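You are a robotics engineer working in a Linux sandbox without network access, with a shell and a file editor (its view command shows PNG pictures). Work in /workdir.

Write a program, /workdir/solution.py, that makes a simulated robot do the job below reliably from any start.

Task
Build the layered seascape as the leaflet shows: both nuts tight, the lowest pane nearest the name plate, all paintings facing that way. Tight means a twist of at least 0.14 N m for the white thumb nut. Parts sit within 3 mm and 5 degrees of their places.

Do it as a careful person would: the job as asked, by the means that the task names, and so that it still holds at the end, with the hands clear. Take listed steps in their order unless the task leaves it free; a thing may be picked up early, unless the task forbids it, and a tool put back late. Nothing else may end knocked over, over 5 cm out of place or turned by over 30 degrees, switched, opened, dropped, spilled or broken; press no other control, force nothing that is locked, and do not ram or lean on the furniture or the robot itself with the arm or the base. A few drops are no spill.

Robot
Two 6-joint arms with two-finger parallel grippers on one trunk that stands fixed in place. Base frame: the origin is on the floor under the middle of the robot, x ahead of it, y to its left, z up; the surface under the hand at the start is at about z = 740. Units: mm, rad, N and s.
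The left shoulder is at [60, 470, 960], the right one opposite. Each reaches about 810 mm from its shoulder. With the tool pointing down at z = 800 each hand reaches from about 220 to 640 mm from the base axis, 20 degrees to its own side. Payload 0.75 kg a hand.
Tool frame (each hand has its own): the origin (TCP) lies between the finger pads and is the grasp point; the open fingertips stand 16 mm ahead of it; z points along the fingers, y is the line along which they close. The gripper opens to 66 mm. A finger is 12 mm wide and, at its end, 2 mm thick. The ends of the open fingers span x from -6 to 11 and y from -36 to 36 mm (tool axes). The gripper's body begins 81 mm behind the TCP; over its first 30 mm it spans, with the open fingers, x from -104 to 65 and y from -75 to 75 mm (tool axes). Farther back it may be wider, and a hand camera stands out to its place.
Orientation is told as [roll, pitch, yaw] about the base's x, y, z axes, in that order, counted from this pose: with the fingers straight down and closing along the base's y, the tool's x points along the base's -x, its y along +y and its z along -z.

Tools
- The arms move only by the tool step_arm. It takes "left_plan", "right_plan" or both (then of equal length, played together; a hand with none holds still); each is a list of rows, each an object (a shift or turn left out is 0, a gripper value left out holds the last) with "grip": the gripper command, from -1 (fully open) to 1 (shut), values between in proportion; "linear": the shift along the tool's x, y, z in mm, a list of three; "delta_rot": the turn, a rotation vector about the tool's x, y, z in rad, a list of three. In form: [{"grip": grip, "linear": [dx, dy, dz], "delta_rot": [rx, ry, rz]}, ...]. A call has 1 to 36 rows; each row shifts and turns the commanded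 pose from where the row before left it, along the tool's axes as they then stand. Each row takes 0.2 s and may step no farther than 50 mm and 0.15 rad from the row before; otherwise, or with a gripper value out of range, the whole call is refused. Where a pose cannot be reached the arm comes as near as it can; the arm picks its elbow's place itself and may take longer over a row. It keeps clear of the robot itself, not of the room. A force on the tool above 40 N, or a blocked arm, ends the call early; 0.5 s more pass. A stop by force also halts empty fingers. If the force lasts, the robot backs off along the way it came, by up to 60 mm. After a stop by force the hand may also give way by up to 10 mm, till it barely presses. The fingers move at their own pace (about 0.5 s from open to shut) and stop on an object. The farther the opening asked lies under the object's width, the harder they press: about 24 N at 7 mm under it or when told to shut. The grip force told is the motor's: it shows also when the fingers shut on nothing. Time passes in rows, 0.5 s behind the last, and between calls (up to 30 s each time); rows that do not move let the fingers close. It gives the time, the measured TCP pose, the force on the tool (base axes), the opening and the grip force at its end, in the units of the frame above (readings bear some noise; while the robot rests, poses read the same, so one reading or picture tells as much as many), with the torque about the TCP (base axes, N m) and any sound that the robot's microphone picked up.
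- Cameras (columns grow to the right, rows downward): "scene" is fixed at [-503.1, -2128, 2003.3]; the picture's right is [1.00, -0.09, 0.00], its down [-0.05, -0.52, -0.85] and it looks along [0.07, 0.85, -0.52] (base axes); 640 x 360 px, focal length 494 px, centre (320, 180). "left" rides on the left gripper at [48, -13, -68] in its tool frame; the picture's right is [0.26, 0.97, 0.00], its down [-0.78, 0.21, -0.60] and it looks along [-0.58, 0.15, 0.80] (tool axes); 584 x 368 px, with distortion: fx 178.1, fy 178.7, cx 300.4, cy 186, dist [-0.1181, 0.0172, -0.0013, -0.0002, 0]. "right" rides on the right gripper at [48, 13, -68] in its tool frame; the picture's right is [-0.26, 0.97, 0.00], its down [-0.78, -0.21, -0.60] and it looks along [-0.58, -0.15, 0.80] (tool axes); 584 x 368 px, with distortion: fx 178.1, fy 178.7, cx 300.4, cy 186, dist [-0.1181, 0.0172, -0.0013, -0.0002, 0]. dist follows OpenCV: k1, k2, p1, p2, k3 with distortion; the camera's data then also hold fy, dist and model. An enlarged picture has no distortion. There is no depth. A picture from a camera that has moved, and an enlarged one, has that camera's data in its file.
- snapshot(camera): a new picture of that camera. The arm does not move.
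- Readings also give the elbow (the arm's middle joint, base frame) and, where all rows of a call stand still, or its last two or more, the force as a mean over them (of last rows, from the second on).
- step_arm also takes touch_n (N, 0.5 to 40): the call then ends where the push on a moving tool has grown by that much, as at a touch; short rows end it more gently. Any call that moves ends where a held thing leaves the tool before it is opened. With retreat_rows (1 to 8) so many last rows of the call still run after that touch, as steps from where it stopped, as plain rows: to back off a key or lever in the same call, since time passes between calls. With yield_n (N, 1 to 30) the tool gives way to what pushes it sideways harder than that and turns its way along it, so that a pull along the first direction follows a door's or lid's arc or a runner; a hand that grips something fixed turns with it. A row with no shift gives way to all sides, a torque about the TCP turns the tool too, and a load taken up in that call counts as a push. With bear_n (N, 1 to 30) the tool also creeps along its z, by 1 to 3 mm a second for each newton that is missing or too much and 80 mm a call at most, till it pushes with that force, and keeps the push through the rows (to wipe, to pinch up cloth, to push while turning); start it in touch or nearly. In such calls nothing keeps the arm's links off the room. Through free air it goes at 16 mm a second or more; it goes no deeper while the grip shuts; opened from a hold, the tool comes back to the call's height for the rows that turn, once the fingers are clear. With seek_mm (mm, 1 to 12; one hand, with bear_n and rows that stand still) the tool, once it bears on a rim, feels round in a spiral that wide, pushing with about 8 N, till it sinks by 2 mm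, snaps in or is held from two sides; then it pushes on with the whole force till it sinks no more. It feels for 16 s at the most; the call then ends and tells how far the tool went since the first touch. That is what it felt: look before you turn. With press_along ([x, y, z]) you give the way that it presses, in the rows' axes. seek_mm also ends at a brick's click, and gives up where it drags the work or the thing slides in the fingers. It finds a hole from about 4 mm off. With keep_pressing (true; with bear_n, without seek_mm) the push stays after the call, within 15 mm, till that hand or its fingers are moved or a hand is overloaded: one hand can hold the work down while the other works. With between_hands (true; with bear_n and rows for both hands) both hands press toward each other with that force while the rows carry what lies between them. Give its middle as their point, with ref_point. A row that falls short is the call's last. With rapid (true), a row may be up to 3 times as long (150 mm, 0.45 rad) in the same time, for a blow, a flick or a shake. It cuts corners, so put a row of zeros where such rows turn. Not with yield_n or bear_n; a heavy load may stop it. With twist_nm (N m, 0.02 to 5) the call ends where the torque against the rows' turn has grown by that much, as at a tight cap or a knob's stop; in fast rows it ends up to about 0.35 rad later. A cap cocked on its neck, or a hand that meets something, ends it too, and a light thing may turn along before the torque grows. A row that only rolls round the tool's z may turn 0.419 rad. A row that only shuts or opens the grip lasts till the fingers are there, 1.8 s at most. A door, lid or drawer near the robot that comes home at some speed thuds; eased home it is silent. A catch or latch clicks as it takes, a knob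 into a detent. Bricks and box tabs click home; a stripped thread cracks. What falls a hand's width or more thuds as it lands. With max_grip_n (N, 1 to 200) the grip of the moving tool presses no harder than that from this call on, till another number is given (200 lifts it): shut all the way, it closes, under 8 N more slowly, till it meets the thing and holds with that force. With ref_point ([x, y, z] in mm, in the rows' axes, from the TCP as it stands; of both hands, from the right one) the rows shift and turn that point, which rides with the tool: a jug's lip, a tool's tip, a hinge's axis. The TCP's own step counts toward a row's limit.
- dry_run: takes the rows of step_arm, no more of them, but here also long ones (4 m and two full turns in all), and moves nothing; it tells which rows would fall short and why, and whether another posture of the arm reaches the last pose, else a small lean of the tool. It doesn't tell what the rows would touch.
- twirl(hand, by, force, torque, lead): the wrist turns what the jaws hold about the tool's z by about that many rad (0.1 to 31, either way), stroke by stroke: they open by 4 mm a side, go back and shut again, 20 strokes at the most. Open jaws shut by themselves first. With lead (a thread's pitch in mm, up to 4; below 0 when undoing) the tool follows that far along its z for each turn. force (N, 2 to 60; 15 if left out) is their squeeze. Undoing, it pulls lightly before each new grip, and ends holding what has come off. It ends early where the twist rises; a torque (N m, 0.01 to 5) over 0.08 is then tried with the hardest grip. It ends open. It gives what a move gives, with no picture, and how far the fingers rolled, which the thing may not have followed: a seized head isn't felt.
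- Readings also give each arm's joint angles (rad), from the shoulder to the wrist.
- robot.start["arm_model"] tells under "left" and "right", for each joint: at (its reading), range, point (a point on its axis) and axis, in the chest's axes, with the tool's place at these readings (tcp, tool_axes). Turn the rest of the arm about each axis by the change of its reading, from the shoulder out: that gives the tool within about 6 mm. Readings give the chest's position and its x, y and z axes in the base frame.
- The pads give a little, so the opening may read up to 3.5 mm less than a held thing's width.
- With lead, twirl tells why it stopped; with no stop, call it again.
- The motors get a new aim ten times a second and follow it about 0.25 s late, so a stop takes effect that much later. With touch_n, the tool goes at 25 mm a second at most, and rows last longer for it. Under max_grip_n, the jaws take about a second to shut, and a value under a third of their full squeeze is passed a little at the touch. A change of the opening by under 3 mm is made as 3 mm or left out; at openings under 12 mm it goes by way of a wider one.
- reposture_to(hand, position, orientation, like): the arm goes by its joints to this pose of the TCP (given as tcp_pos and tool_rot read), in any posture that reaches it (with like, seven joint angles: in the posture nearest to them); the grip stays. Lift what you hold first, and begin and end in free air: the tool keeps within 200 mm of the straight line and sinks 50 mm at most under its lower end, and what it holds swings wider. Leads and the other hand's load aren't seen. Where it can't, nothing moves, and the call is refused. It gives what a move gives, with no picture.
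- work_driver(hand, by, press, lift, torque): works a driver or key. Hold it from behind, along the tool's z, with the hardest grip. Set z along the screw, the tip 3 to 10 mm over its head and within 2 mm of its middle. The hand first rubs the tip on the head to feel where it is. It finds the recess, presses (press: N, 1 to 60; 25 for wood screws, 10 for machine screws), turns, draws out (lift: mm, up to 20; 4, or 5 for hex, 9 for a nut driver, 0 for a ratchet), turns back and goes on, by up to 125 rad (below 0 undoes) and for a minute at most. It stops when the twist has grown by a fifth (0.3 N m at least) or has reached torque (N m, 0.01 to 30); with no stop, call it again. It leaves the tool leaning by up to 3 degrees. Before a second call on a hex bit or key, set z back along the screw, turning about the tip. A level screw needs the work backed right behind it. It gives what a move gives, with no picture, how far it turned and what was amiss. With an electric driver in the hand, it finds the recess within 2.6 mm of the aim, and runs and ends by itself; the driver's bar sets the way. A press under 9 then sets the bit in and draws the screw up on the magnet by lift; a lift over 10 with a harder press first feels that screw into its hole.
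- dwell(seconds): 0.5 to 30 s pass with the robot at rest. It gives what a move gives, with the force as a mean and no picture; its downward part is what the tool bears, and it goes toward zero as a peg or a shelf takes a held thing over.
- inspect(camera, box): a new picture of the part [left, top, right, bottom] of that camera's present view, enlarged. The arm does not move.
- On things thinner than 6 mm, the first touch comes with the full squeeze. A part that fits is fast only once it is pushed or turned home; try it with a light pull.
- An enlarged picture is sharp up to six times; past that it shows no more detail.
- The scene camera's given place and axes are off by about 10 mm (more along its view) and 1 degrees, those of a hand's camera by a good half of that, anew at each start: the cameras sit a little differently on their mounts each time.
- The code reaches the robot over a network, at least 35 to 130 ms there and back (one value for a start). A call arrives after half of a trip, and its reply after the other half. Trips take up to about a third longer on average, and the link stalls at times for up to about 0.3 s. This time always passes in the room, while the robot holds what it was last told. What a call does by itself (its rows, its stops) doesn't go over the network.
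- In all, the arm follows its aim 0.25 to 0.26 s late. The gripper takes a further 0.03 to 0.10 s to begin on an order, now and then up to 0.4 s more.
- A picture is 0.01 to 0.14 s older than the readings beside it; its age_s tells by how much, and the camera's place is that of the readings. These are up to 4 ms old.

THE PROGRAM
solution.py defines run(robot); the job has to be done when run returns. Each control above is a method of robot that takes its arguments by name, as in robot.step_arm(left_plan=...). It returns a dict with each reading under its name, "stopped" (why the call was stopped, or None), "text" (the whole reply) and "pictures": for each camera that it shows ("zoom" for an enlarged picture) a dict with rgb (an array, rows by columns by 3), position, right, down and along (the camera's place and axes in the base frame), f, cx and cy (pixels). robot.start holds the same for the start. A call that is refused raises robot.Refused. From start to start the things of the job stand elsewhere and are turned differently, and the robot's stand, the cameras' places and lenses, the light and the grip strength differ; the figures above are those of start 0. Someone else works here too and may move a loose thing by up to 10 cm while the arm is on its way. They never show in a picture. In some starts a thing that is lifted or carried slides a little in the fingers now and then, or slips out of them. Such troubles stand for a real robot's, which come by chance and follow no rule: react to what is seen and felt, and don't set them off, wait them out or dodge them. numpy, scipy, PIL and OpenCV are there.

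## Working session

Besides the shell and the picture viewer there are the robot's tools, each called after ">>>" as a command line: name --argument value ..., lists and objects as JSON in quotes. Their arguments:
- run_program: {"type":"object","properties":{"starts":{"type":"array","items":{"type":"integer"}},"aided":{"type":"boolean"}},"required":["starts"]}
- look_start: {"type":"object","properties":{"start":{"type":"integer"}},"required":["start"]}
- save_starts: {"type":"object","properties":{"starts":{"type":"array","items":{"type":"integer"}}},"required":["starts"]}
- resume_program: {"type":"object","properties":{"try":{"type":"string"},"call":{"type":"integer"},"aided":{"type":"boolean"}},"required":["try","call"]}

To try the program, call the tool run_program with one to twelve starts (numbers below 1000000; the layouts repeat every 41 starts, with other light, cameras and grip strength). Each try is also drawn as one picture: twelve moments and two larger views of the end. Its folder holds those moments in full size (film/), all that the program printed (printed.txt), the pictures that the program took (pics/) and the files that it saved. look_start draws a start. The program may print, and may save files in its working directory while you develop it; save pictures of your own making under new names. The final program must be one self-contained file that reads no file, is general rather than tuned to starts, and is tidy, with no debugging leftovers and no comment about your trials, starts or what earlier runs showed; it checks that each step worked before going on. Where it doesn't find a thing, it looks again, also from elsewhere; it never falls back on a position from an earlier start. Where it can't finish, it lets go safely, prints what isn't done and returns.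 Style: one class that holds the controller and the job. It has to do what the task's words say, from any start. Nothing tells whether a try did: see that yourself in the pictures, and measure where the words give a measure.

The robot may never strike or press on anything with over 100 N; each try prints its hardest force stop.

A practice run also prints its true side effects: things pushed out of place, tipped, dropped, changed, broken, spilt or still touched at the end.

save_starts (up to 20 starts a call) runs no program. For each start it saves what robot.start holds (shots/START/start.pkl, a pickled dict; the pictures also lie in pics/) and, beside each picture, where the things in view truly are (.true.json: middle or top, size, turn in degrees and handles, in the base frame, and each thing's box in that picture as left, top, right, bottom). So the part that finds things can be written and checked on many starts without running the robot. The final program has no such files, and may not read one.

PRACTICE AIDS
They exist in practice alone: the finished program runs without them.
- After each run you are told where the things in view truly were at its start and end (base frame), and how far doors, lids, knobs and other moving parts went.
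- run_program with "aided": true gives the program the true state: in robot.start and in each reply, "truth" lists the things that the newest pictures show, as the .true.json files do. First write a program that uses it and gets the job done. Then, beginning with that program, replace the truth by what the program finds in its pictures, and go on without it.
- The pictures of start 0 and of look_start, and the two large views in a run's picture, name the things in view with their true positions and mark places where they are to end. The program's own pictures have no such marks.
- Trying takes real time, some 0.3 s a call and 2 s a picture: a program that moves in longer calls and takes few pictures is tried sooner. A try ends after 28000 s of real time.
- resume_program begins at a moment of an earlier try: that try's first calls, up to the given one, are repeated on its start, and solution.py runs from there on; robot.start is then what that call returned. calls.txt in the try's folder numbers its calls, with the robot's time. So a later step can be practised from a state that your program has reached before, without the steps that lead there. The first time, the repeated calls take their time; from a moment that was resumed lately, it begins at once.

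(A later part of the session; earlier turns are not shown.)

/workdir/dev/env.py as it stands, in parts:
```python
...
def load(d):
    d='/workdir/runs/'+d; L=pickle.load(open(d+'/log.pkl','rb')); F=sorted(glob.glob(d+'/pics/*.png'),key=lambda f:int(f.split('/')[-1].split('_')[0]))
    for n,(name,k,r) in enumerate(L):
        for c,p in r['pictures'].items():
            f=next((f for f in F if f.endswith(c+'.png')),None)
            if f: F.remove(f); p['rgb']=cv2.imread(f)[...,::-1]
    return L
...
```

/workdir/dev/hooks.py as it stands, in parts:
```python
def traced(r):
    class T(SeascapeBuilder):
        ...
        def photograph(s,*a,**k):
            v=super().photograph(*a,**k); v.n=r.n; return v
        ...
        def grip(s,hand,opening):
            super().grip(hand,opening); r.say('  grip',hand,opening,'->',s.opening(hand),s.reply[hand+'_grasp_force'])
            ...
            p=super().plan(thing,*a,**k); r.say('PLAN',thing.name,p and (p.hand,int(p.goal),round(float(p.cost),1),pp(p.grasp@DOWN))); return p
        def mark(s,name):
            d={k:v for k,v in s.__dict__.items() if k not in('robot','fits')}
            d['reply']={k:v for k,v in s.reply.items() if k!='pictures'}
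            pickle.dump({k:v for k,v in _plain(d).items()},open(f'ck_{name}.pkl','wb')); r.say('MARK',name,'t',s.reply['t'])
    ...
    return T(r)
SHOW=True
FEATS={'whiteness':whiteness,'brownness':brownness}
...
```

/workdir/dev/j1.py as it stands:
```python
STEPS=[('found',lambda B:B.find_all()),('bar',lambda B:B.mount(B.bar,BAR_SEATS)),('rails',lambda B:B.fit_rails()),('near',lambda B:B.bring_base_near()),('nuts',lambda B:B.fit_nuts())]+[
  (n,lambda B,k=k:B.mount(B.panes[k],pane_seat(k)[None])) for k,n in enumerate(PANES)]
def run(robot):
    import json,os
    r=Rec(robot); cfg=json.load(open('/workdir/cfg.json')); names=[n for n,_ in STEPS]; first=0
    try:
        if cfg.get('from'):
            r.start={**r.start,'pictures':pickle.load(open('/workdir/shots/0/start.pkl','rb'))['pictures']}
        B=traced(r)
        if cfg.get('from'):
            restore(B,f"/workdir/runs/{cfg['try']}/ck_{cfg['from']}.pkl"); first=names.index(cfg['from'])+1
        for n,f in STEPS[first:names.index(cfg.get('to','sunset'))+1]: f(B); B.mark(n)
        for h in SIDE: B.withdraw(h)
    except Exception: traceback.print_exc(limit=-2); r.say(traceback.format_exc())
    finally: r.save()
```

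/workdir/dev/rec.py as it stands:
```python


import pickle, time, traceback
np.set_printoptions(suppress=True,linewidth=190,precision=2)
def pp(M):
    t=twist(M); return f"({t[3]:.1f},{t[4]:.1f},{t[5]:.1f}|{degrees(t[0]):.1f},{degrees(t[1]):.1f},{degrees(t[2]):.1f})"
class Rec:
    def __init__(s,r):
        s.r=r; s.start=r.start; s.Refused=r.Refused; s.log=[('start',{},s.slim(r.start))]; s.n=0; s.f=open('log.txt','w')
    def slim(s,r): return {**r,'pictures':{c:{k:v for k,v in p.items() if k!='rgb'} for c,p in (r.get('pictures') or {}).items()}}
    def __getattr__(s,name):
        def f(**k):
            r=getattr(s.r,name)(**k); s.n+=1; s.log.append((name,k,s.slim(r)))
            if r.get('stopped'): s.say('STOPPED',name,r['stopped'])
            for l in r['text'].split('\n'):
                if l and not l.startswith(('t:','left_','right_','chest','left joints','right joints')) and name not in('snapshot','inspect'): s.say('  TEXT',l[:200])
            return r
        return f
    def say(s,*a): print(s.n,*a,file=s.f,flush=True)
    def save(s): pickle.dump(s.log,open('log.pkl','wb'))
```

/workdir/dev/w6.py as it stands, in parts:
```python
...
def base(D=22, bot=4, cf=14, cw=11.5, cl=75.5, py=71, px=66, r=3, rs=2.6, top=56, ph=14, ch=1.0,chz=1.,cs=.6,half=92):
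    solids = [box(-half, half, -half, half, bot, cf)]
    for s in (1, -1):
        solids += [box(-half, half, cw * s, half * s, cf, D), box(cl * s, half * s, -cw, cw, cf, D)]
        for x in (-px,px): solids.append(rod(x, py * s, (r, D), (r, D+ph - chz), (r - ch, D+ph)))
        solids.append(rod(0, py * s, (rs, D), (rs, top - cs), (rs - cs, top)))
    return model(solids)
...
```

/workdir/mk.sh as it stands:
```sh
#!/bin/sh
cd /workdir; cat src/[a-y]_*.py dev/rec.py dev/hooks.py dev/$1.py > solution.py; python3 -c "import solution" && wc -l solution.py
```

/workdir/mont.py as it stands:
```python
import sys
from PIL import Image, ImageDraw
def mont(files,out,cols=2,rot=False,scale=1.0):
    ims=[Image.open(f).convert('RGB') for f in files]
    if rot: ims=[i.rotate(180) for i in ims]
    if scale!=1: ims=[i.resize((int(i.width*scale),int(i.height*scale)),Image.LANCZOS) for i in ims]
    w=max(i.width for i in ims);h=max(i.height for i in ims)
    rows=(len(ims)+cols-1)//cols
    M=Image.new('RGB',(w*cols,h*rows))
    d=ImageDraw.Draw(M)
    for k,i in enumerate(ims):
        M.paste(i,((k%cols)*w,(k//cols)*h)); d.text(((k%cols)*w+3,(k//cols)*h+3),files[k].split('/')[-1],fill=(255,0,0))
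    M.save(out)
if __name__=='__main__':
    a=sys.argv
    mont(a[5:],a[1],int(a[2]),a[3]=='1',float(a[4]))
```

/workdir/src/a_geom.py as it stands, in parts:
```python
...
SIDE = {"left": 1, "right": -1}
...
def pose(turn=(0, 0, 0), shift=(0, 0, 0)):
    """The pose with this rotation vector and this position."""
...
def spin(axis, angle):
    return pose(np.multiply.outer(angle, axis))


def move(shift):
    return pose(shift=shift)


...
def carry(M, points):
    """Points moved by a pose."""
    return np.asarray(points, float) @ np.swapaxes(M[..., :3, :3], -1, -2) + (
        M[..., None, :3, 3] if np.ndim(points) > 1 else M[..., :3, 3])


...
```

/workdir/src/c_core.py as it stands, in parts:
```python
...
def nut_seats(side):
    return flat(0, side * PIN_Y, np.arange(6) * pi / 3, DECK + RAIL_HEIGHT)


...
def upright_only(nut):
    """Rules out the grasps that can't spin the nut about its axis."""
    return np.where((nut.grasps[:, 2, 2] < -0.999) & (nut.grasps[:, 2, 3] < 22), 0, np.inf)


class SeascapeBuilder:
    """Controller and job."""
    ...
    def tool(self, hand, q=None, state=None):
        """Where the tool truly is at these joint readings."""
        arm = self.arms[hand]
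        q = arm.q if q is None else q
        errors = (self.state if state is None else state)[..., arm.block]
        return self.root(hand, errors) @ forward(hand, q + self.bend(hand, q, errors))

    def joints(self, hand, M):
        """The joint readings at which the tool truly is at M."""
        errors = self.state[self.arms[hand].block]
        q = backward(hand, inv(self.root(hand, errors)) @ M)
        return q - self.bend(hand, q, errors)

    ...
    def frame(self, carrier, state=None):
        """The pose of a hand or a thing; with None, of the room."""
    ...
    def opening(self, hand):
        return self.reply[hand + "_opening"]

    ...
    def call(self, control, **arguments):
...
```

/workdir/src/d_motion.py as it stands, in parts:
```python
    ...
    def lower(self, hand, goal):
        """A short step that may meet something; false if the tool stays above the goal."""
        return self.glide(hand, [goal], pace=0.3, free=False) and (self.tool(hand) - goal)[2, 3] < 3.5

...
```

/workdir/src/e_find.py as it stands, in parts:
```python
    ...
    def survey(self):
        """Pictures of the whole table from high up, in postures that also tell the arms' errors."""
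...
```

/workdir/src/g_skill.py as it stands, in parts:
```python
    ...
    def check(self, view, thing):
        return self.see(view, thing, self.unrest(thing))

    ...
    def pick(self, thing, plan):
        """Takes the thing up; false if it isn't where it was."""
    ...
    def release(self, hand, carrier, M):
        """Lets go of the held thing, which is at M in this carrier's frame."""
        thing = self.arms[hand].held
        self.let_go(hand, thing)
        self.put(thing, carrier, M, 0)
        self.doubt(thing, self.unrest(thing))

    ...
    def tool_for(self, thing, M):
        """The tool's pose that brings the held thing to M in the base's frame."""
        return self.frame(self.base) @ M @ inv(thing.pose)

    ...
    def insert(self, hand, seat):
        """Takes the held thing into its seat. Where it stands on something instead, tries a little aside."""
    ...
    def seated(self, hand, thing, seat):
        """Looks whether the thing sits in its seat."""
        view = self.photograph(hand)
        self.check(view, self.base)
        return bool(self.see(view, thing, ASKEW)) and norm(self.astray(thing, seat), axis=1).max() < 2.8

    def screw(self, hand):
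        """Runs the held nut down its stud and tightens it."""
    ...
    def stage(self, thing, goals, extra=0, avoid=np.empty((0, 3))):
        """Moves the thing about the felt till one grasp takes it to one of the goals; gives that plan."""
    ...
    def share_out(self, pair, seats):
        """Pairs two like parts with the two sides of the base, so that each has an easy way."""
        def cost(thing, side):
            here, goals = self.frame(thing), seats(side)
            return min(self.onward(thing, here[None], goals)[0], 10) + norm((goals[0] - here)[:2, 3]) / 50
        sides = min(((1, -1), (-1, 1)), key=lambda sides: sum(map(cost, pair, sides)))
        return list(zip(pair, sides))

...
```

```bash
cd /workdir; cut -c1-260 runs/018_start7/log.txt | sed -n '/MARK rails/,$p' | grep -v "travel\|see rail"  | head -75
```

```text
111 MARK rails t 205.6
111 HOME
111 HOME -> (432.9,9.8,750.0|-0.0,-0.0,0.9)
111 STAGE nut
111 PLAN nut ('left', 2, 0.0, '(0.0,0.0,20.0|0.0,0.0,180.0)')
111 STAGE -> ..
111 STAGE nut
111 PLAN nut ('right', 2, 0.0, '(0.0,0.0,20.0|0.0,0.0,0.0)')
111 STAGE -> ..
111 DRAG
111 PLAN base ('left', 0, 1.8, '(-26.4,0.0,38.0|-37.4,0.0,176.1)')
111 TAKE_HOLD base
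113   see base True 0.90/83/1.0 0.90/83/0.5 0.90/83/0.3 moved (-0.1,-0.5,-0.1|-0.1,0.0,0.1) pose (526.3,25.5,749.9|-0.1,0.0,0.9)
114   glide left True miss [-0.34  0.07 -0.48] [ 0.35  0.05 -0.32] F [-6.0, 8.2, 3.7] op 37.7 
115   glide left True miss [-0.22 -0.51 -1.27] [ 0.13  0.17 -0.29] F [-4.6, 5.6, 3.8] op 37.7 
116   glide left True miss [ 1.19 -0.29  1.32] [-0.12 -0.46  0.23] F [2.3, -2.8, 3.6] op 37.7 
117   grip left 0 -> 21.1 27.9
117 TAKE_HOLD -> True
118   glide left True miss [8.89 4.95 2.47] [-0.27 -0.7   1.01] F [15.0, -16.8, -6.5] op 21.1 
119   grip left 38.0 -> 38.1 0.0
120   glide left True miss [ 0.63  0.23 -0.25] [ 0.17 -0.39  0.16] F [0.0, 1.5, -7.1] op 38.1 
121   see base True 0.89/94/0.5 0.89/94/0.4 0.89/93/0.3 moved (0.8,-0.0,-0.0|0.0,-0.1,0.1) pose (442.7,14.9,750.0|0.0,-0.0,2.0)
121   see light bar True 0.98/124/1.4 0.98/125/0.7 0.98/125/0.2 moved (0.2,0.1,0.2|0.0,0.0,-0.2) pose (-0.1,0.3,13.5|-0.0,-0.1,-180.0)
121 DRAG -> None
121 MARK near t 220.4
121 MOUNT nut
121 STAGE nut
121 PLAN nut ('left', 0, 0.0, '(0.0,0.0,20.0|0.0,0.0,180.0)')
121 STAGE -> ..
121 PICK nut
121 TAKE_HOLD nut
123   see nut True 0.82/31/0.3 0.83/31/0.2 0.83/31/0.2 moved (-0.3,-0.2,-0.1|-0.0,0.0,-0.1) pose (330.5,278.8,750.0|0.0,0.0,-0.1)
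124   glide left True miss [ 1.66 -0.47  0.57] [-0.06 -0.13 -0.08] F [1.3, -1.6, 5.3] op 38.1 
125   glide left True miss [ 0.32  0.57 -0.01] [-0.05 -0.14 -0.07] F [2.2, -1.8, 5.5] op 38.1 
126   glide left True miss [-0.33  0.98  0.29] [0.12 0.2  0.34] F [0.7, 0.9, 6.2] op 38.1 
127   grip left 0 -> 18.9 28.2
127 TAKE_HOLD -> True
128   glide left True miss [ 0.5  -0.51 -0.18] [0.08 0.09 0.32] F [-0.2, -0.1, -8.9] op 18.9 in base (-102.9,267.9,34.8|-0.0,0.1,-1.3)
128 PICK -> True
128 INSERT left
130   see nut True 0.85/35/0.8 0.86/35/0.8 0.86/37/0.6 moved (-0.0,0.0,-0.2|-0.0,-0.2,0.0) pose (0.1,-0.0,19.5|180.0,0.0,-0.1)
130   see base True 0.81/89/0.7 0.81/89/0.5 0.81/89/0.3 moved (0.4,0.4,-0.3|-0.0,-0.0,0.1) pose (442.7,15.1,750.0|-0.0,-0.0,2.0)
131   glide left True miss [-1.92  1.51 -0.81] [ 0.33  0.32 -0.17] F [-12.1, 12.4, 1.0] op 18.9 in base (-2.0,73.3,65.2|0.3,0.3,-0.2)
132   see nut True 0.81/35/0.9 0.83/35/0.9 0.84/38/0.7 moved (-0.0,0.0,-0.0|-0.0,-0.1,0.0) pose (0.0,-0.0,19.5|180.0,0.0,-0.3)
132   see base True 0.83/82/0.9 0.84/81/0.4 0.84/81/0.4 moved (-0.4,0.1,-0.1|0.0,0.0,-0.0) pose (442.8,15.1,750.0|-0.0,0.0,2.0)
133   glide left True miss [-0.6   0.97 -0.13] [ 0.44  0.16 -0.16] F [-12.4, 11.3, 2.3] op 18.9 in base (-0.6,72.7,58.9|0.4,0.1,-0.2)
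134   glide left True miss [-0.28 -0.3  -0.84] [0.22 0.04 0.2 ] F [-4.7, 5.4, 5.3] op 18.9 in base (-0.3,71.4,53.7|0.2,0.0,0.2)
135   see nut True 0.81/35/1.5 0.85/36/1.1 0.86/37/0.8 moved (-0.2,0.0,0.1|-0.0,-0.1,0.0) pose (-0.2,-0.1,19.4|180.0,0.0,-0.5)
135   see base True 0.86/81/0.8 0.87/81/0.6 0.87/81/0.3 moved (-0.2,0.1,0.1|0.0,0.0,-0.0) pose (442.8,15.1,750.0|-0.0,0.0,2.0)
135 INSERT -> True
135 SCREW left
136 STOPPED twirl the arm has no room for the strokes
136   TEXT fingers rolled: 0.593
136   TEXT strokes: 3
136   TEXT stopped: the arm has no room for the strokes
136 t: 266.6 the arm has no room for the strokes [438.57  88.28 821.72] [0.19, 0.1, 0.04]
137 STOPPED twirl the arm has no room for the strokes
137   TEXT fingers rolled: 3.019
137   TEXT strokes: 5
137   TEXT stopped: the arm has no room for the strokes
137 t: 303.8 the arm has no room for the strokes [438.36  88.42 817.7 ] [0.22, 0.36, -0.01]
138 STOPPED twirl the arm has no room for the strokes
138   TEXT fingers rolled: 0.052
138   TEXT strokes: 3
138   TEXT stopped: the arm has no room for the strokes
138 t: 326.9 the arm has no room for the strokes [437.55  87.93 816.5 ] [0.23, 0.35, 0.05]
139 STOPPED twirl the arm has no room for the strokes
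139   TEXT fingers rolled: 0.052
139   TEXT strokes: 3
139   TEXT stopped: the arm has no room for the strokes
139 t: 358.7 the arm has no room for the strokes [435.01  86.05 815.77] [0.25, 0.25, 0.07]
139 SCREW -> None
139 RELEASE left base
140   grip left 36.7 -> 37.4 0.5
141   glide left True miss [-4.3  -2.96 -3.56] [ 0.43  0.15 -0.43] F [1.2, -1.3, -7.5] op 37.4 
```

```bash
cd /workdir; grep -n "TEXT\|STOPPED\|MARK\|PLAN\|LOCATE\|INSERT ->\|SEATED ->\| t: " runs/018_start0/log.txt | cut -c1-250 | head -60; grep "PLAN" runs/018_start33/log.txt
```

```text
49:34 LOCATE light bar
56:36 LOCATE -> None
57:36 LOCATE rail
65:39 LOCATE -> None
66:39 LOCATE rail
73:41 LOCATE -> None
74:41 LOCATE nut
81:43 LOCATE -> None
82:43 LOCATE nut
89:45 LOCATE -> None
94:47 MARK found t 90.7
97:47 PLAN light bar ('left', 1, 1.8, '(7.3,0.0,20.5|0.0,32.0,0.0)')
125:66 INSERT -> True
133:69 SEATED -> True
135:69 MARK bar t 130.3
138:69 PLAN rail None
139:69 PLAN rail ('right', 13, 3.9, '(12.7,0.0,25.3|0.0,-8.0,0.0)')
163:84 PLAN rail ('right', 0, 1.2, '(17.4,0.0,23.0|0.0,24.0,0.0)')
190:102 INSERT -> True
198:105 SEATED -> True
202:105 PLAN rail ('left', 0, 0.3, '(-16.4,0.0,23.8|-25.1,0.0,178.2)')
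243:129 INSERT -> True
251:132 SEATED -> True
253:132 MARK rails t 231.2
257:132 PLAN nut ('right', 38, 0.4, '(-0.0,-4.2,24.5|6.3,6.3,-89.8)')
281:147 PLAN nut ('right', 4, 0.0, '(0.0,0.0,20.0|0.0,0.0,180.0)')
284:147 PLAN nut ('left', 1, 2.3, '(0.0,0.0,20.0|0.0,0.0,0.0)')
287:147 PLAN base ('left', 0, 2.1, '(-7.3,0.0,37.0|-49.6,0.0,173.0)')
303:158 MARK near t 283.1
306:158 PLAN nut ('right', 4, 0.1, '(0.0,0.0,20.0|-0.0,-0.0,-90.0)')
337:173 INSERT -> True
339:174 STOPPED twirl the arm has no room for the strokes
340:174   TEXT fingers rolled: 4.416
341:174   TEXT strokes: 5
342:174   TEXT stopped: the arm has no room for the strokes
343:174 t: 335.1 the arm has no room for the strokes [431.37 -55.28 815.98] [0.18, -0.37, 0.02]
344:175 STOPPED twirl the arm has no room for the strokes
345:175   TEXT fingers rolled: 0.052
346:175   TEXT strokes: 3
347:175   TEXT stopped: the arm has no room for the strokes
348:175 t: 357.5 the arm has no room for the strokes [432.78 -54.59 816.38] [-0.21, -0.02, 0.05]
349:176 STOPPED twirl the arm has no room for the strokes
350:176   TEXT fingers rolled: 0.052
351:176   TEXT strokes: 3
352:176   TEXT stopped: the arm has no room for the strokes
353:176 t: 380.8 the arm has no room for the strokes [432.57 -55.2  819.46] [0.29, -0.2, 0.0]
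354:177 STOPPED twirl the arm has no room for the strokes
355:177   TEXT fingers rolled: 0.052
356:177   TEXT strokes: 3
357:177   TEXT stopped: the arm has no room for the strokes
358:177 t: 402.5 the arm has no room for the strokes [433.1  -55.08 816.28] [0.09, -0.12, 0.07]
367:180 SEATED -> False
369:180 PLAN nut ('right', 5, 0.8, '(0.0,0.0,20.0|0.0,0.0,180.0)')
400:195 INSERT -> True
402:196 STOPPED twirl the arm has no room for the strokes
403:196   TEXT fingers rolled: 4.067
404:196   TEXT strokes: 5
405:196   TEXT stopped: the arm has no room for the strokes
406:196 t: 467.3 the arm has no room for the strokes [428.59 -61.73 820.61] [-0.11, 0.15, 0.05]
407:197 STOPPED twirl the arm has no room for the strokes
46 PLAN light bar ('right', 1, 0.5, '(6.4,0.0,21.5|0.0,24.0,0.0)')
67 PLAN rail ('right', 0, 0.2, '(11.0,0.0,25.0|0.0,0.0,0.0)')
79 PLAN rail None
79 PLAN rail None
```

```bash
cd /workdir; python3 - <<'E'
import pickle
for run,ns in(('018_start7',(135,136,137,138,139)),('018_start0',(173,174,175,195,196))):
    L=pickle.load(open(f'runs/{run}/log.pkl','rb'))
    for n in ns:
        name,k,r=L[n]
        if name=='snapshot': name,k,r=L[n-1]
        h='left' if run.endswith('7') else 'right'
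        print(n,name,[l for l in r['text'].split('\n') if l.startswith((h,'t:','fing','stro','stop')) and 'elbow' not in l])
E
grep -n "TEXT fingers\|TEXT strokes\|TEXT stopped" runs/018_start0/log.txt | cut -d' ' -f1,4- | tr '\n' ';' | cut -c1-1500; cut -c1-230 runs/018_start7/log.txt | sed -n '/^141 /,$p' | head -12
```

```text
135 step_arm ['t: 239.1', 'left_tcp_pos: [440.7, 88.5, 821.8]', 'left_tool_rot: [-0.012, -0.007, -3.11]', 'left_wrist_force: [-4.7, 5.4, 5.3]', 'left_moment: [0.16, 0.21, -0.03]', 'left_opening: 18.9', 'left_grasp_force: 27.5', 'left_joint angles: [0.787, 0.813, 0.0, 1.101, -0.003, 1.239, -2.323]', "left joints allow a turn about the tool's z of: [0.698, -5.236]"]
136 twirl ['t: 266.6', 'left_tcp_pos: [439.0, 90.4, 820.7]', 'left_tool_rot: [-0.009, -0.018, 2.609]', 'left_wrist_force: [-2.9, 1.1, 0.4]', 'left_moment: [0.19, 0.1, 0.04]', 'left_opening: 19.2', 'left_grasp_force: 13.9', 'left_joint angles: [0.787, 0.812, 0.0, 1.112, -0.003, 1.239, -2.887]', 'fingers rolled: 0.593', 'strokes: 3', 'stopped: the arm has no room for the strokes']
137 twirl ['t: 303.8', 'left_tcp_pos: [438.8, 90.5, 816.7]', 'left_tool_rot: [-0.017, -0.012, 2.424]', 'left_wrist_force: [11.6, -10.2, 3.8]', 'left_moment: [0.22, 0.36, -0.01]', 'left_opening: 19.6', 'left_grasp_force: 13.3', 'left_joint angles: [0.792, 0.812, 0.0, 1.124, -0.017, 1.218, -3.06]', 'fingers rolled: 3.019', 'strokes: 5', 'stopped: the arm has no room for the strokes']
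138 twirl ['t: 326.9', 'left_tcp_pos: [438.0, 90.0, 815.5]', 'left_tool_rot: [-0.025, -0.007, 2.416]', 'left_wrist_force: [12.7, -9.9, 5.2]', 'left_moment: [0.23, 0.35, 0.05]', 'left_opening: 19.6', 'left_grasp_force: 13.4', 'left_joint angles: [0.798, 0.81, 0.0, 1.131, -0.026, 1.21, -3.061]', 'fingers rolled: 0.052', 'strokes: 3', 'stopped: the arm has no room for the strokes']
139 twirl ['t: 358.7', 'left_tcp_pos: [435.5, 88.1, 814.8]', 'left_tool_rot: [-0.04, -0.005, 2.402]', 'left_wrist_force: [8.7, -4.6, 1.2]', 'left_moment: [0.25, 0.25, 0.07]', 'left_opening: 19.6', 'left_grasp_force: 13.3', 'left_joint angles: [0.808, 0.806, 0.0, 1.14, -0.044, 1.203, -3.06]', 'fingers rolled: 0.052', 'strokes: 3', 'stopped: the arm has no room for the strokes']
173 step_arm ['t: 307.4', 'right_tcp_pos: [437.0, -54.7, 822.2]', 'right_tool_rot: [-0.012, -0.019, 2.616]', 'right_wrist_force: [2.2, 2.5, 3.4]', 'right_moment: [-0.11, 0.2, 0.02]', 'right_opening: 19.2', 'right_grasp_force: 23.9', 'right_joint angles: [0.826, 0.89, 0.0, 0.953, 0.021, 1.292, -1.798]', "right joints allow a turn about the tool's z of: [4.712, -1.222]"]
174 twirl ['t: 335.1', 'right_tcp_pos: [432.5, -53.2, 814.3]', 'right_tool_rot: [-0.031, 0.007, -2.239]', 'right_wrist_force: [-9.2, -8.8, 0.3]', 'right_moment: [0.18, -0.37, 0.02]', 'right_opening: 19.2', 'right_grasp_force: 13.4', 'right_joint angles: [0.831, 0.895, 0.0, 0.97, 0.033, 1.271, 3.06]', 'fingers rolled: 4.416', 'strokes: 5', 'stopped: the arm has no room for the strokes']
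175 twirl ['t: 357.5', 'right_tcp_pos: [434.0, -52.5, 814.8]', 'right_tool_rot: [-0.049, 0.016, -2.255]', 'right_wrist_force: [7.0, 9.4, 2.4]', 'right_moment: [-0.21, -0.02, 0.05]', 'right_opening: 19.2', 'right_grasp_force: 13.4', 'right_joint angles: [0.822, 0.89, 0.0, 0.979, 0.052, 1.258, 3.061]', 'fingers rolled: 0.052', 'strokes: 3', 'stopped: the arm has no room for the strokes']
195 step_arm ['t: 427.3', 'right_tcp_pos: [433.5, -62.1, 829.8]', 'right_tool_rot: [0.023, -0.105, 2.108]', 'right_wrist_force: [18.4, 17.4, -6.1]', 'right_moment: [-0.12, 0.25, -0.06]', 'right_opening: 19.2', 'right_grasp_force: 24.3', 'right_joint angles: [0.791, 0.846, 0.0, 1.014, 0.112, 1.279, -1.353]', "right joints allow a turn about the tool's z of: [4.363, -1.571]"]
196 twirl ['t: 467.3', 'right_tcp_pos: [430.2, -59.7, 819.7]', 'right_tool_rot: [-0.089, 0.089, -2.04]', 'right_wrist_force: [2.7, 3.0, 0.1]', 'right_moment: [-0.11, 0.15, 0.05]', 'right_opening: 18.6', 'right_grasp_force: 13.8', 'right_joint angles: [0.796, 0.815, 0.0, 1.112, 0.122, 1.159, 2.787]', 'fingers rolled: 4.067', 'strokes: 5', 'stopped: the arm has no room for the strokes']
340:174 TEXT fingers rolled: 4.416;341:174 TEXT strokes: 5;342:174 TEXT stopped: the arm has no room for the strokes;345:175 TEXT fingers rolled: 0.052;346:175 TEXT strokes: 3;347:175 TEXT stopped: the arm has no room for the strokes;350:176 TEXT fingers rolled: 0.052;351:176 TEXT strokes: 3;352:176 TEXT stopped: the arm has no room for the strokes;355:177 TEXT fingers rolled: 0.052;356:177 TEXT strokes: 3;357:177 TEXT stopped: the arm has no room for the strokes;403:196 TEXT fingers rolled: 4.067;404:196 TEXT strokes: 5;405:196 TEXT stopped: the arm has no room for the strokes;408:197 TEXT fingers rolled: 0.75;409:197 TEXT strokes: 3;410:197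 TEXT stopped: the arm has no room for the strokes;413:198 TEXT fingers rolled: 0.052;414:198 TEXT strokes: 3;415:198 TEXT stopped: the arm has no room for the strokes;418:199 TEXT fingers rolled: 0.035;419:199 TEXT strokes: 1;420:199 TEXT stopped: the grip shut on nothing;466:218 TEXT fingers rolled: 3.875;467:218 TEXT strokes: 5;468:218 TEXT stopped: the arm has no room for the strokes;471:219 TEXT fingers rolled: 0.052;472:219 TEXT strokes: 3;473:219 TEXT stopped: the arm has no room for the strokes;476:220 TEXT fingers rolled: 0.052;477:220 TEXT strokes: 3;478:220 TEXT stopped: the arm has no room for the strokes;481:221 TEXT fingers rolled: 2.007;482:221 TEXT strokes: 5;483:221 TEXT stopped: the arm has no room for the strokes;530:240 TEXT fingers rolled: 3.875;531:240 TEXT strokes: 5;532:240 TEXT stopped: the arm has no room for the
141   glide left True miss [-4.3  -2.96 -3.56] [ 0.43  0.15 -0.43] F [1.2, -1.3, -7.5] op 37.4 
141 RELEASE -> None
141 SEATED left nut
142   see base True 0.54/24/1.9 0.62/72/3.3 0.81/74/2.6 moved (-2.8,0.5,2.6|0.6,-1.0,2.1) pose (439.4,16.0,751.3|0.7,-0.8,4.0)
142   see nut True 0.36/34/1.2 0.80/34/1.9 0.81/34/0.6 moved (-0.8,1.5,2.0|-1.7,0.1,0.0) pose (-0.8,72.9,50.0|-1.5,0.2,0.0)
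142 SEATED -> False
142 STAGE nut
142 PLAN nut ('left', 2, 1.2, '(0.0,0.0,20.0|0.0,0.0,90.0)')
142 STAGE -> ..
142 PICK nut
142 TAKE_HOLD nut
145  travel left True [432.44  88.65 856.97] miss [ 1.59 -2.67  3.71]
```

```bash
cd /workdir; python3 mont.py /tmp/m.png 2 0 0.6 runs/018_start7/ov132.jpg runs/018_start7/ov135.jpg runs/018_start7/ov142.jpg runs/018_start7/ov121.jpg
```

```text
(no output)
```

View /tmp/m.png

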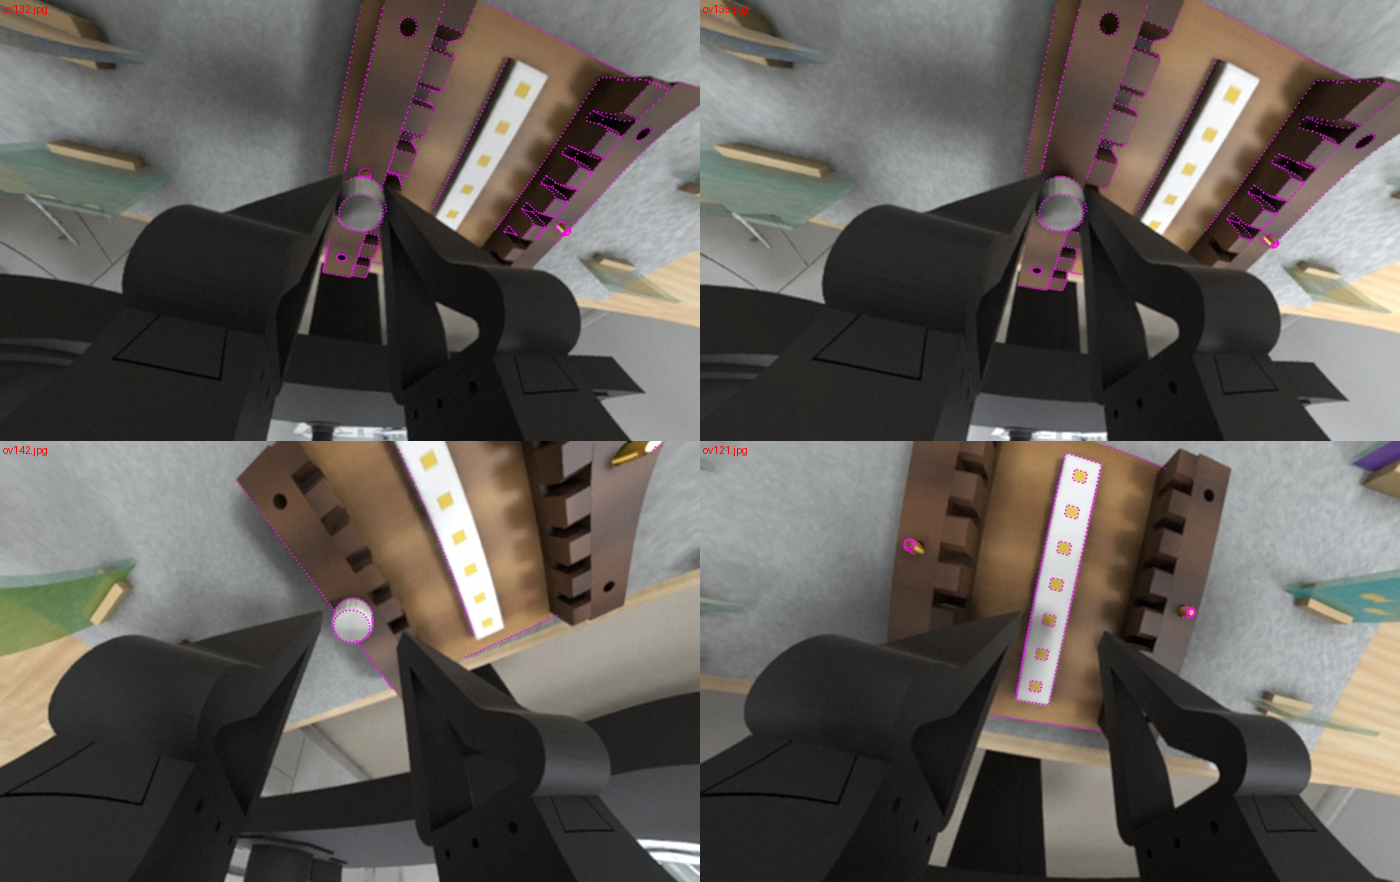

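```bash
cd /workdir
python3 - <<'E'
p='/workdir/dev/rec.py'; s=open(p).read()
s=s.replace("s.n=0; s.f=","s.n=0; s.limit=1e9; s.f=")
s=s.replace("            if r.get('stopped'):","            if r.get('t',0)>s.limit: raise KeyboardInterrupt('dev time limit')\n            if r.get('stopped'):")
open(p,'w').write(s)
p='/workdir/dev/hooks.py'; s=open(p).read()
s=s.replace("        def mark(s,name):","""        def survey(s):
            s.surveys=getattr(s,'surveys',0)+1
            if s.surveys>MAXSURVEY: raise KeyboardInterrupt('dev survey limit')
            return super().survey()
        def mark(s,name):
            r.limit=s.reply['t']+STEPLIMIT""")
s=s.replace("SHOW=True","SHOW=True; MAXSURVEY=1; STEPLIMIT=260")
open(p,'w').write(s)
p='/workdir/dev/j1.py'; s=open(p).read()
s=s.replace("except Exception:","except (Exception,KeyboardInterrupt):").replace("        for n,f in STEPS[first","        r.limit=r.start['t']+STEPLIMIT\n        for n,f in STEPS[first")
open(p,'w').write(s)
E
cat dev/j1.py > dev/j2.py; cat >> dev/j2.py <<'E'
def _screw(s,hand):
    r=s.robot; arm=s.arms[hand]; nut=arm.held; side=SIDE[hand]
    def roll(angle,step,**o):
        n=int(np.ceil(abs(angle)/step)); rep=s.call('step_arm',**{hand+'_plan':[{'delta_rot':[0,0,angle/n]}]*n},**o); arm.aim=arm.aim-[0,0,0,0,0,side*angle]
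        r.say('roll',round(angle,2),'at',round(-side*arm.q[5],3),'lag',round(-side*(arm.aim-arm.q)[5],3),'Mz',rep[hand+'_moment'][2],'F',rep[hand+'_wrist_force'],'op',s.opening(hand),rep[hand+'_grasp_force'],'in base',carry(inv(s.frame(s.base)),s.tool(hand)[:3,3]),[ (t['centre'],t['yaw']) for t in rep.get('truth') or [] if 'nut' in t['name']]); return rep[hand+'_moment'][2]
    s.lower(hand,move(-3*Z)@s.tool(hand))
    s.call('step_arm',**{hand+'_plan':[{'grip':1}]},max_grip_n=10)
    arm.held=None; tight=False
    for k in range(9):
        while -side*arm.aim[5]<2.0 and not tight: tight=abs(roll(.8,.41))>.13
        if tight: break
        s.grip(hand,30); v=s.photograph(hand); s.check(v,s.base); roll(-2.8+side*arm.aim[5],.41); v=s.photograph(hand); s.check(v,s.base); r.say('truth',[(t['name'],t['centre'],t['yaw']) for t in r.log[-1][2].get('truth') or [] if 'nut' in t['name'] or 'base' in t['name']]); s.grip(hand,0)
    s.grip(hand,30); roll(-1.5,.41); s.call('step_arm',**{hand+'_plan':[{'grip':1}]},max_grip_n=200)
    for k in range(30):
        if abs(roll(.04,.04))>.3: break
    s.call('dwell',seconds=1); r.say(s.reply['text'])
    arm.held=nut
SeascapeBuilder.screw=_screw
STEPS[4]=('nuts',lambda B:one(B))
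def one(B):
    nut,side=B.share_out(B.nuts,lambda side:B.base.pose@nut_seats(side))[0]; seats=nut_seats(side); p=B.stage(nut,B.base.pose@seats,upright_only(nut)); B.pick(nut,p); hand=p.hand
    seat=seats[0]; seat=seat@spin(Z,2.7-SIDE[hand]*B.joints(hand,B.tool_for(nut,seat))[5]); B.robot.say(B.joints(hand,B.tool_for(nut,seat)))
    B.insert(hand,seat); B.screw(hand); B.release(hand,B.base,seat); B.seated(hand,nut,seat)
E
echo '{"try":"018_start7","from":"near","to":"nuts"}' > cfg.json; ./mk.sh j2; grep -n "22[0-9]\.[0-9] s\|21[0-9]\.[0-9] s" runs/018_start7/calls.txt
```

```text
1557 solution.py
114:114 211.1 s step_arm
115:115 212.2 s step_arm
116:116 213.2 s step_arm
117:117 214.2 s step_arm
118:118 217.9 s step_arm
119:119 218.9 s step_arm
120:120 220.4 s step_arm
121:121 220.5 s snapshot
122:122 224.4 s step_arm
123:123 224.6 s snapshot
124:124 225.9 s step_arm
125:125 227.0 s step_arm
126:126 228.0 s step_arm
127:127 229.0 s step_arm
```

>>> resume_program --try "018_start7" --call 120 --aided true

```text
start 7: the program ran to its end; ended at 379 s after 127 calls; force stops 0; side effects: none; picture: runs/019_start7/film.png
truly, at the start (base frame, mm): seascape base middle [527.0, 27.0, 778.0], turned -89.0 degrees; light bar middle [388.0, 6.0, 758.0], turned -175.0 degrees; notched rail middle [535.0, 167.0, 763.0], turned 91.0 degrees; notched rail middle [540.0, -112.0, 763.0], turned -89.0 degrees; sand pane middle [402.0, -250.0, 775.0], turned -89.0 degrees; surf pane middle [377.0, 300.0, 781.0], turned -89.0 degrees; wave pane middle [512.0, -248.0, 787.0], turned -89.0 degrees; boat pane middle [462.0, 301.0, 793.0], turned -89.0 degrees; lighthouse pane middle [547.0, 303.0, 799.0], turned -89.0 degrees; hill pane middle [627.0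, -266.0, 805.0], turned -89.0 degrees; sunset pane middle [639.0, 324.0, 811.0], turned -89.0 degrees; white thumb nut middle [338.0, -171.0, 759.0], turned -34.0 degrees; white thumb nut middle [331.0, 280.0, 759.0], turned 159.0 degrees; seascape board middle [597.0, 29.0, 751.0], turned -89.0 degrees
truly, at the end (base frame, mm): seascape base middle [443.0, 18.0, 778.0], turned -87.0 degrees; light bar middle [442.0, 18.0, 771.0], turned -87.0 degrees; notched rail middle [440.0, 83.0, 785.0], turned 93.0 degrees; notched rail middle [447.0, -48.0, 785.0], turned -87.0 degrees; sand pane middle [402.0, -250.0, 775.0], turned -89.0 degrees; surf pane middle [377.0, 300.0, 781.0], turned -89.0 degrees; wave pane middle [512.0, -248.0, 787.0], turned -89.0 degrees; boat pane middle [462.0, 301.0, 793.0], turned -89.0 degrees; lighthouse pane middle [547.0, 303.0, 799.0], turned -89.0 degrees; hill pane middle [627.0, -266.0, 805.0], turned -89.0 degrees; sunset pane middle [642.0, 324.0, 811.0], turned -89.0 degrees; white thumb nut middle [338.0, -171.0, 759.0], turned -34.0 degrees; white thumb nut middle [440.0, 89.0, 807.0], turned 70.0 degrees; teal t-shirt middle [523.0, -620.0, 770.0], its own corners (two of the hem, then the upper outer ends) [[446.0, -599.0, 742.0], [512.0, -649.0, 745.0], [511.0, -706.0, 741.0], [468.0, -531.0, 741.0]], the middle of its top edge [622.0, -645.0, 749.0], 18% lying open; blue glass block middle [625.0, 478.0, 751.0], turned 75.0 degrees
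```

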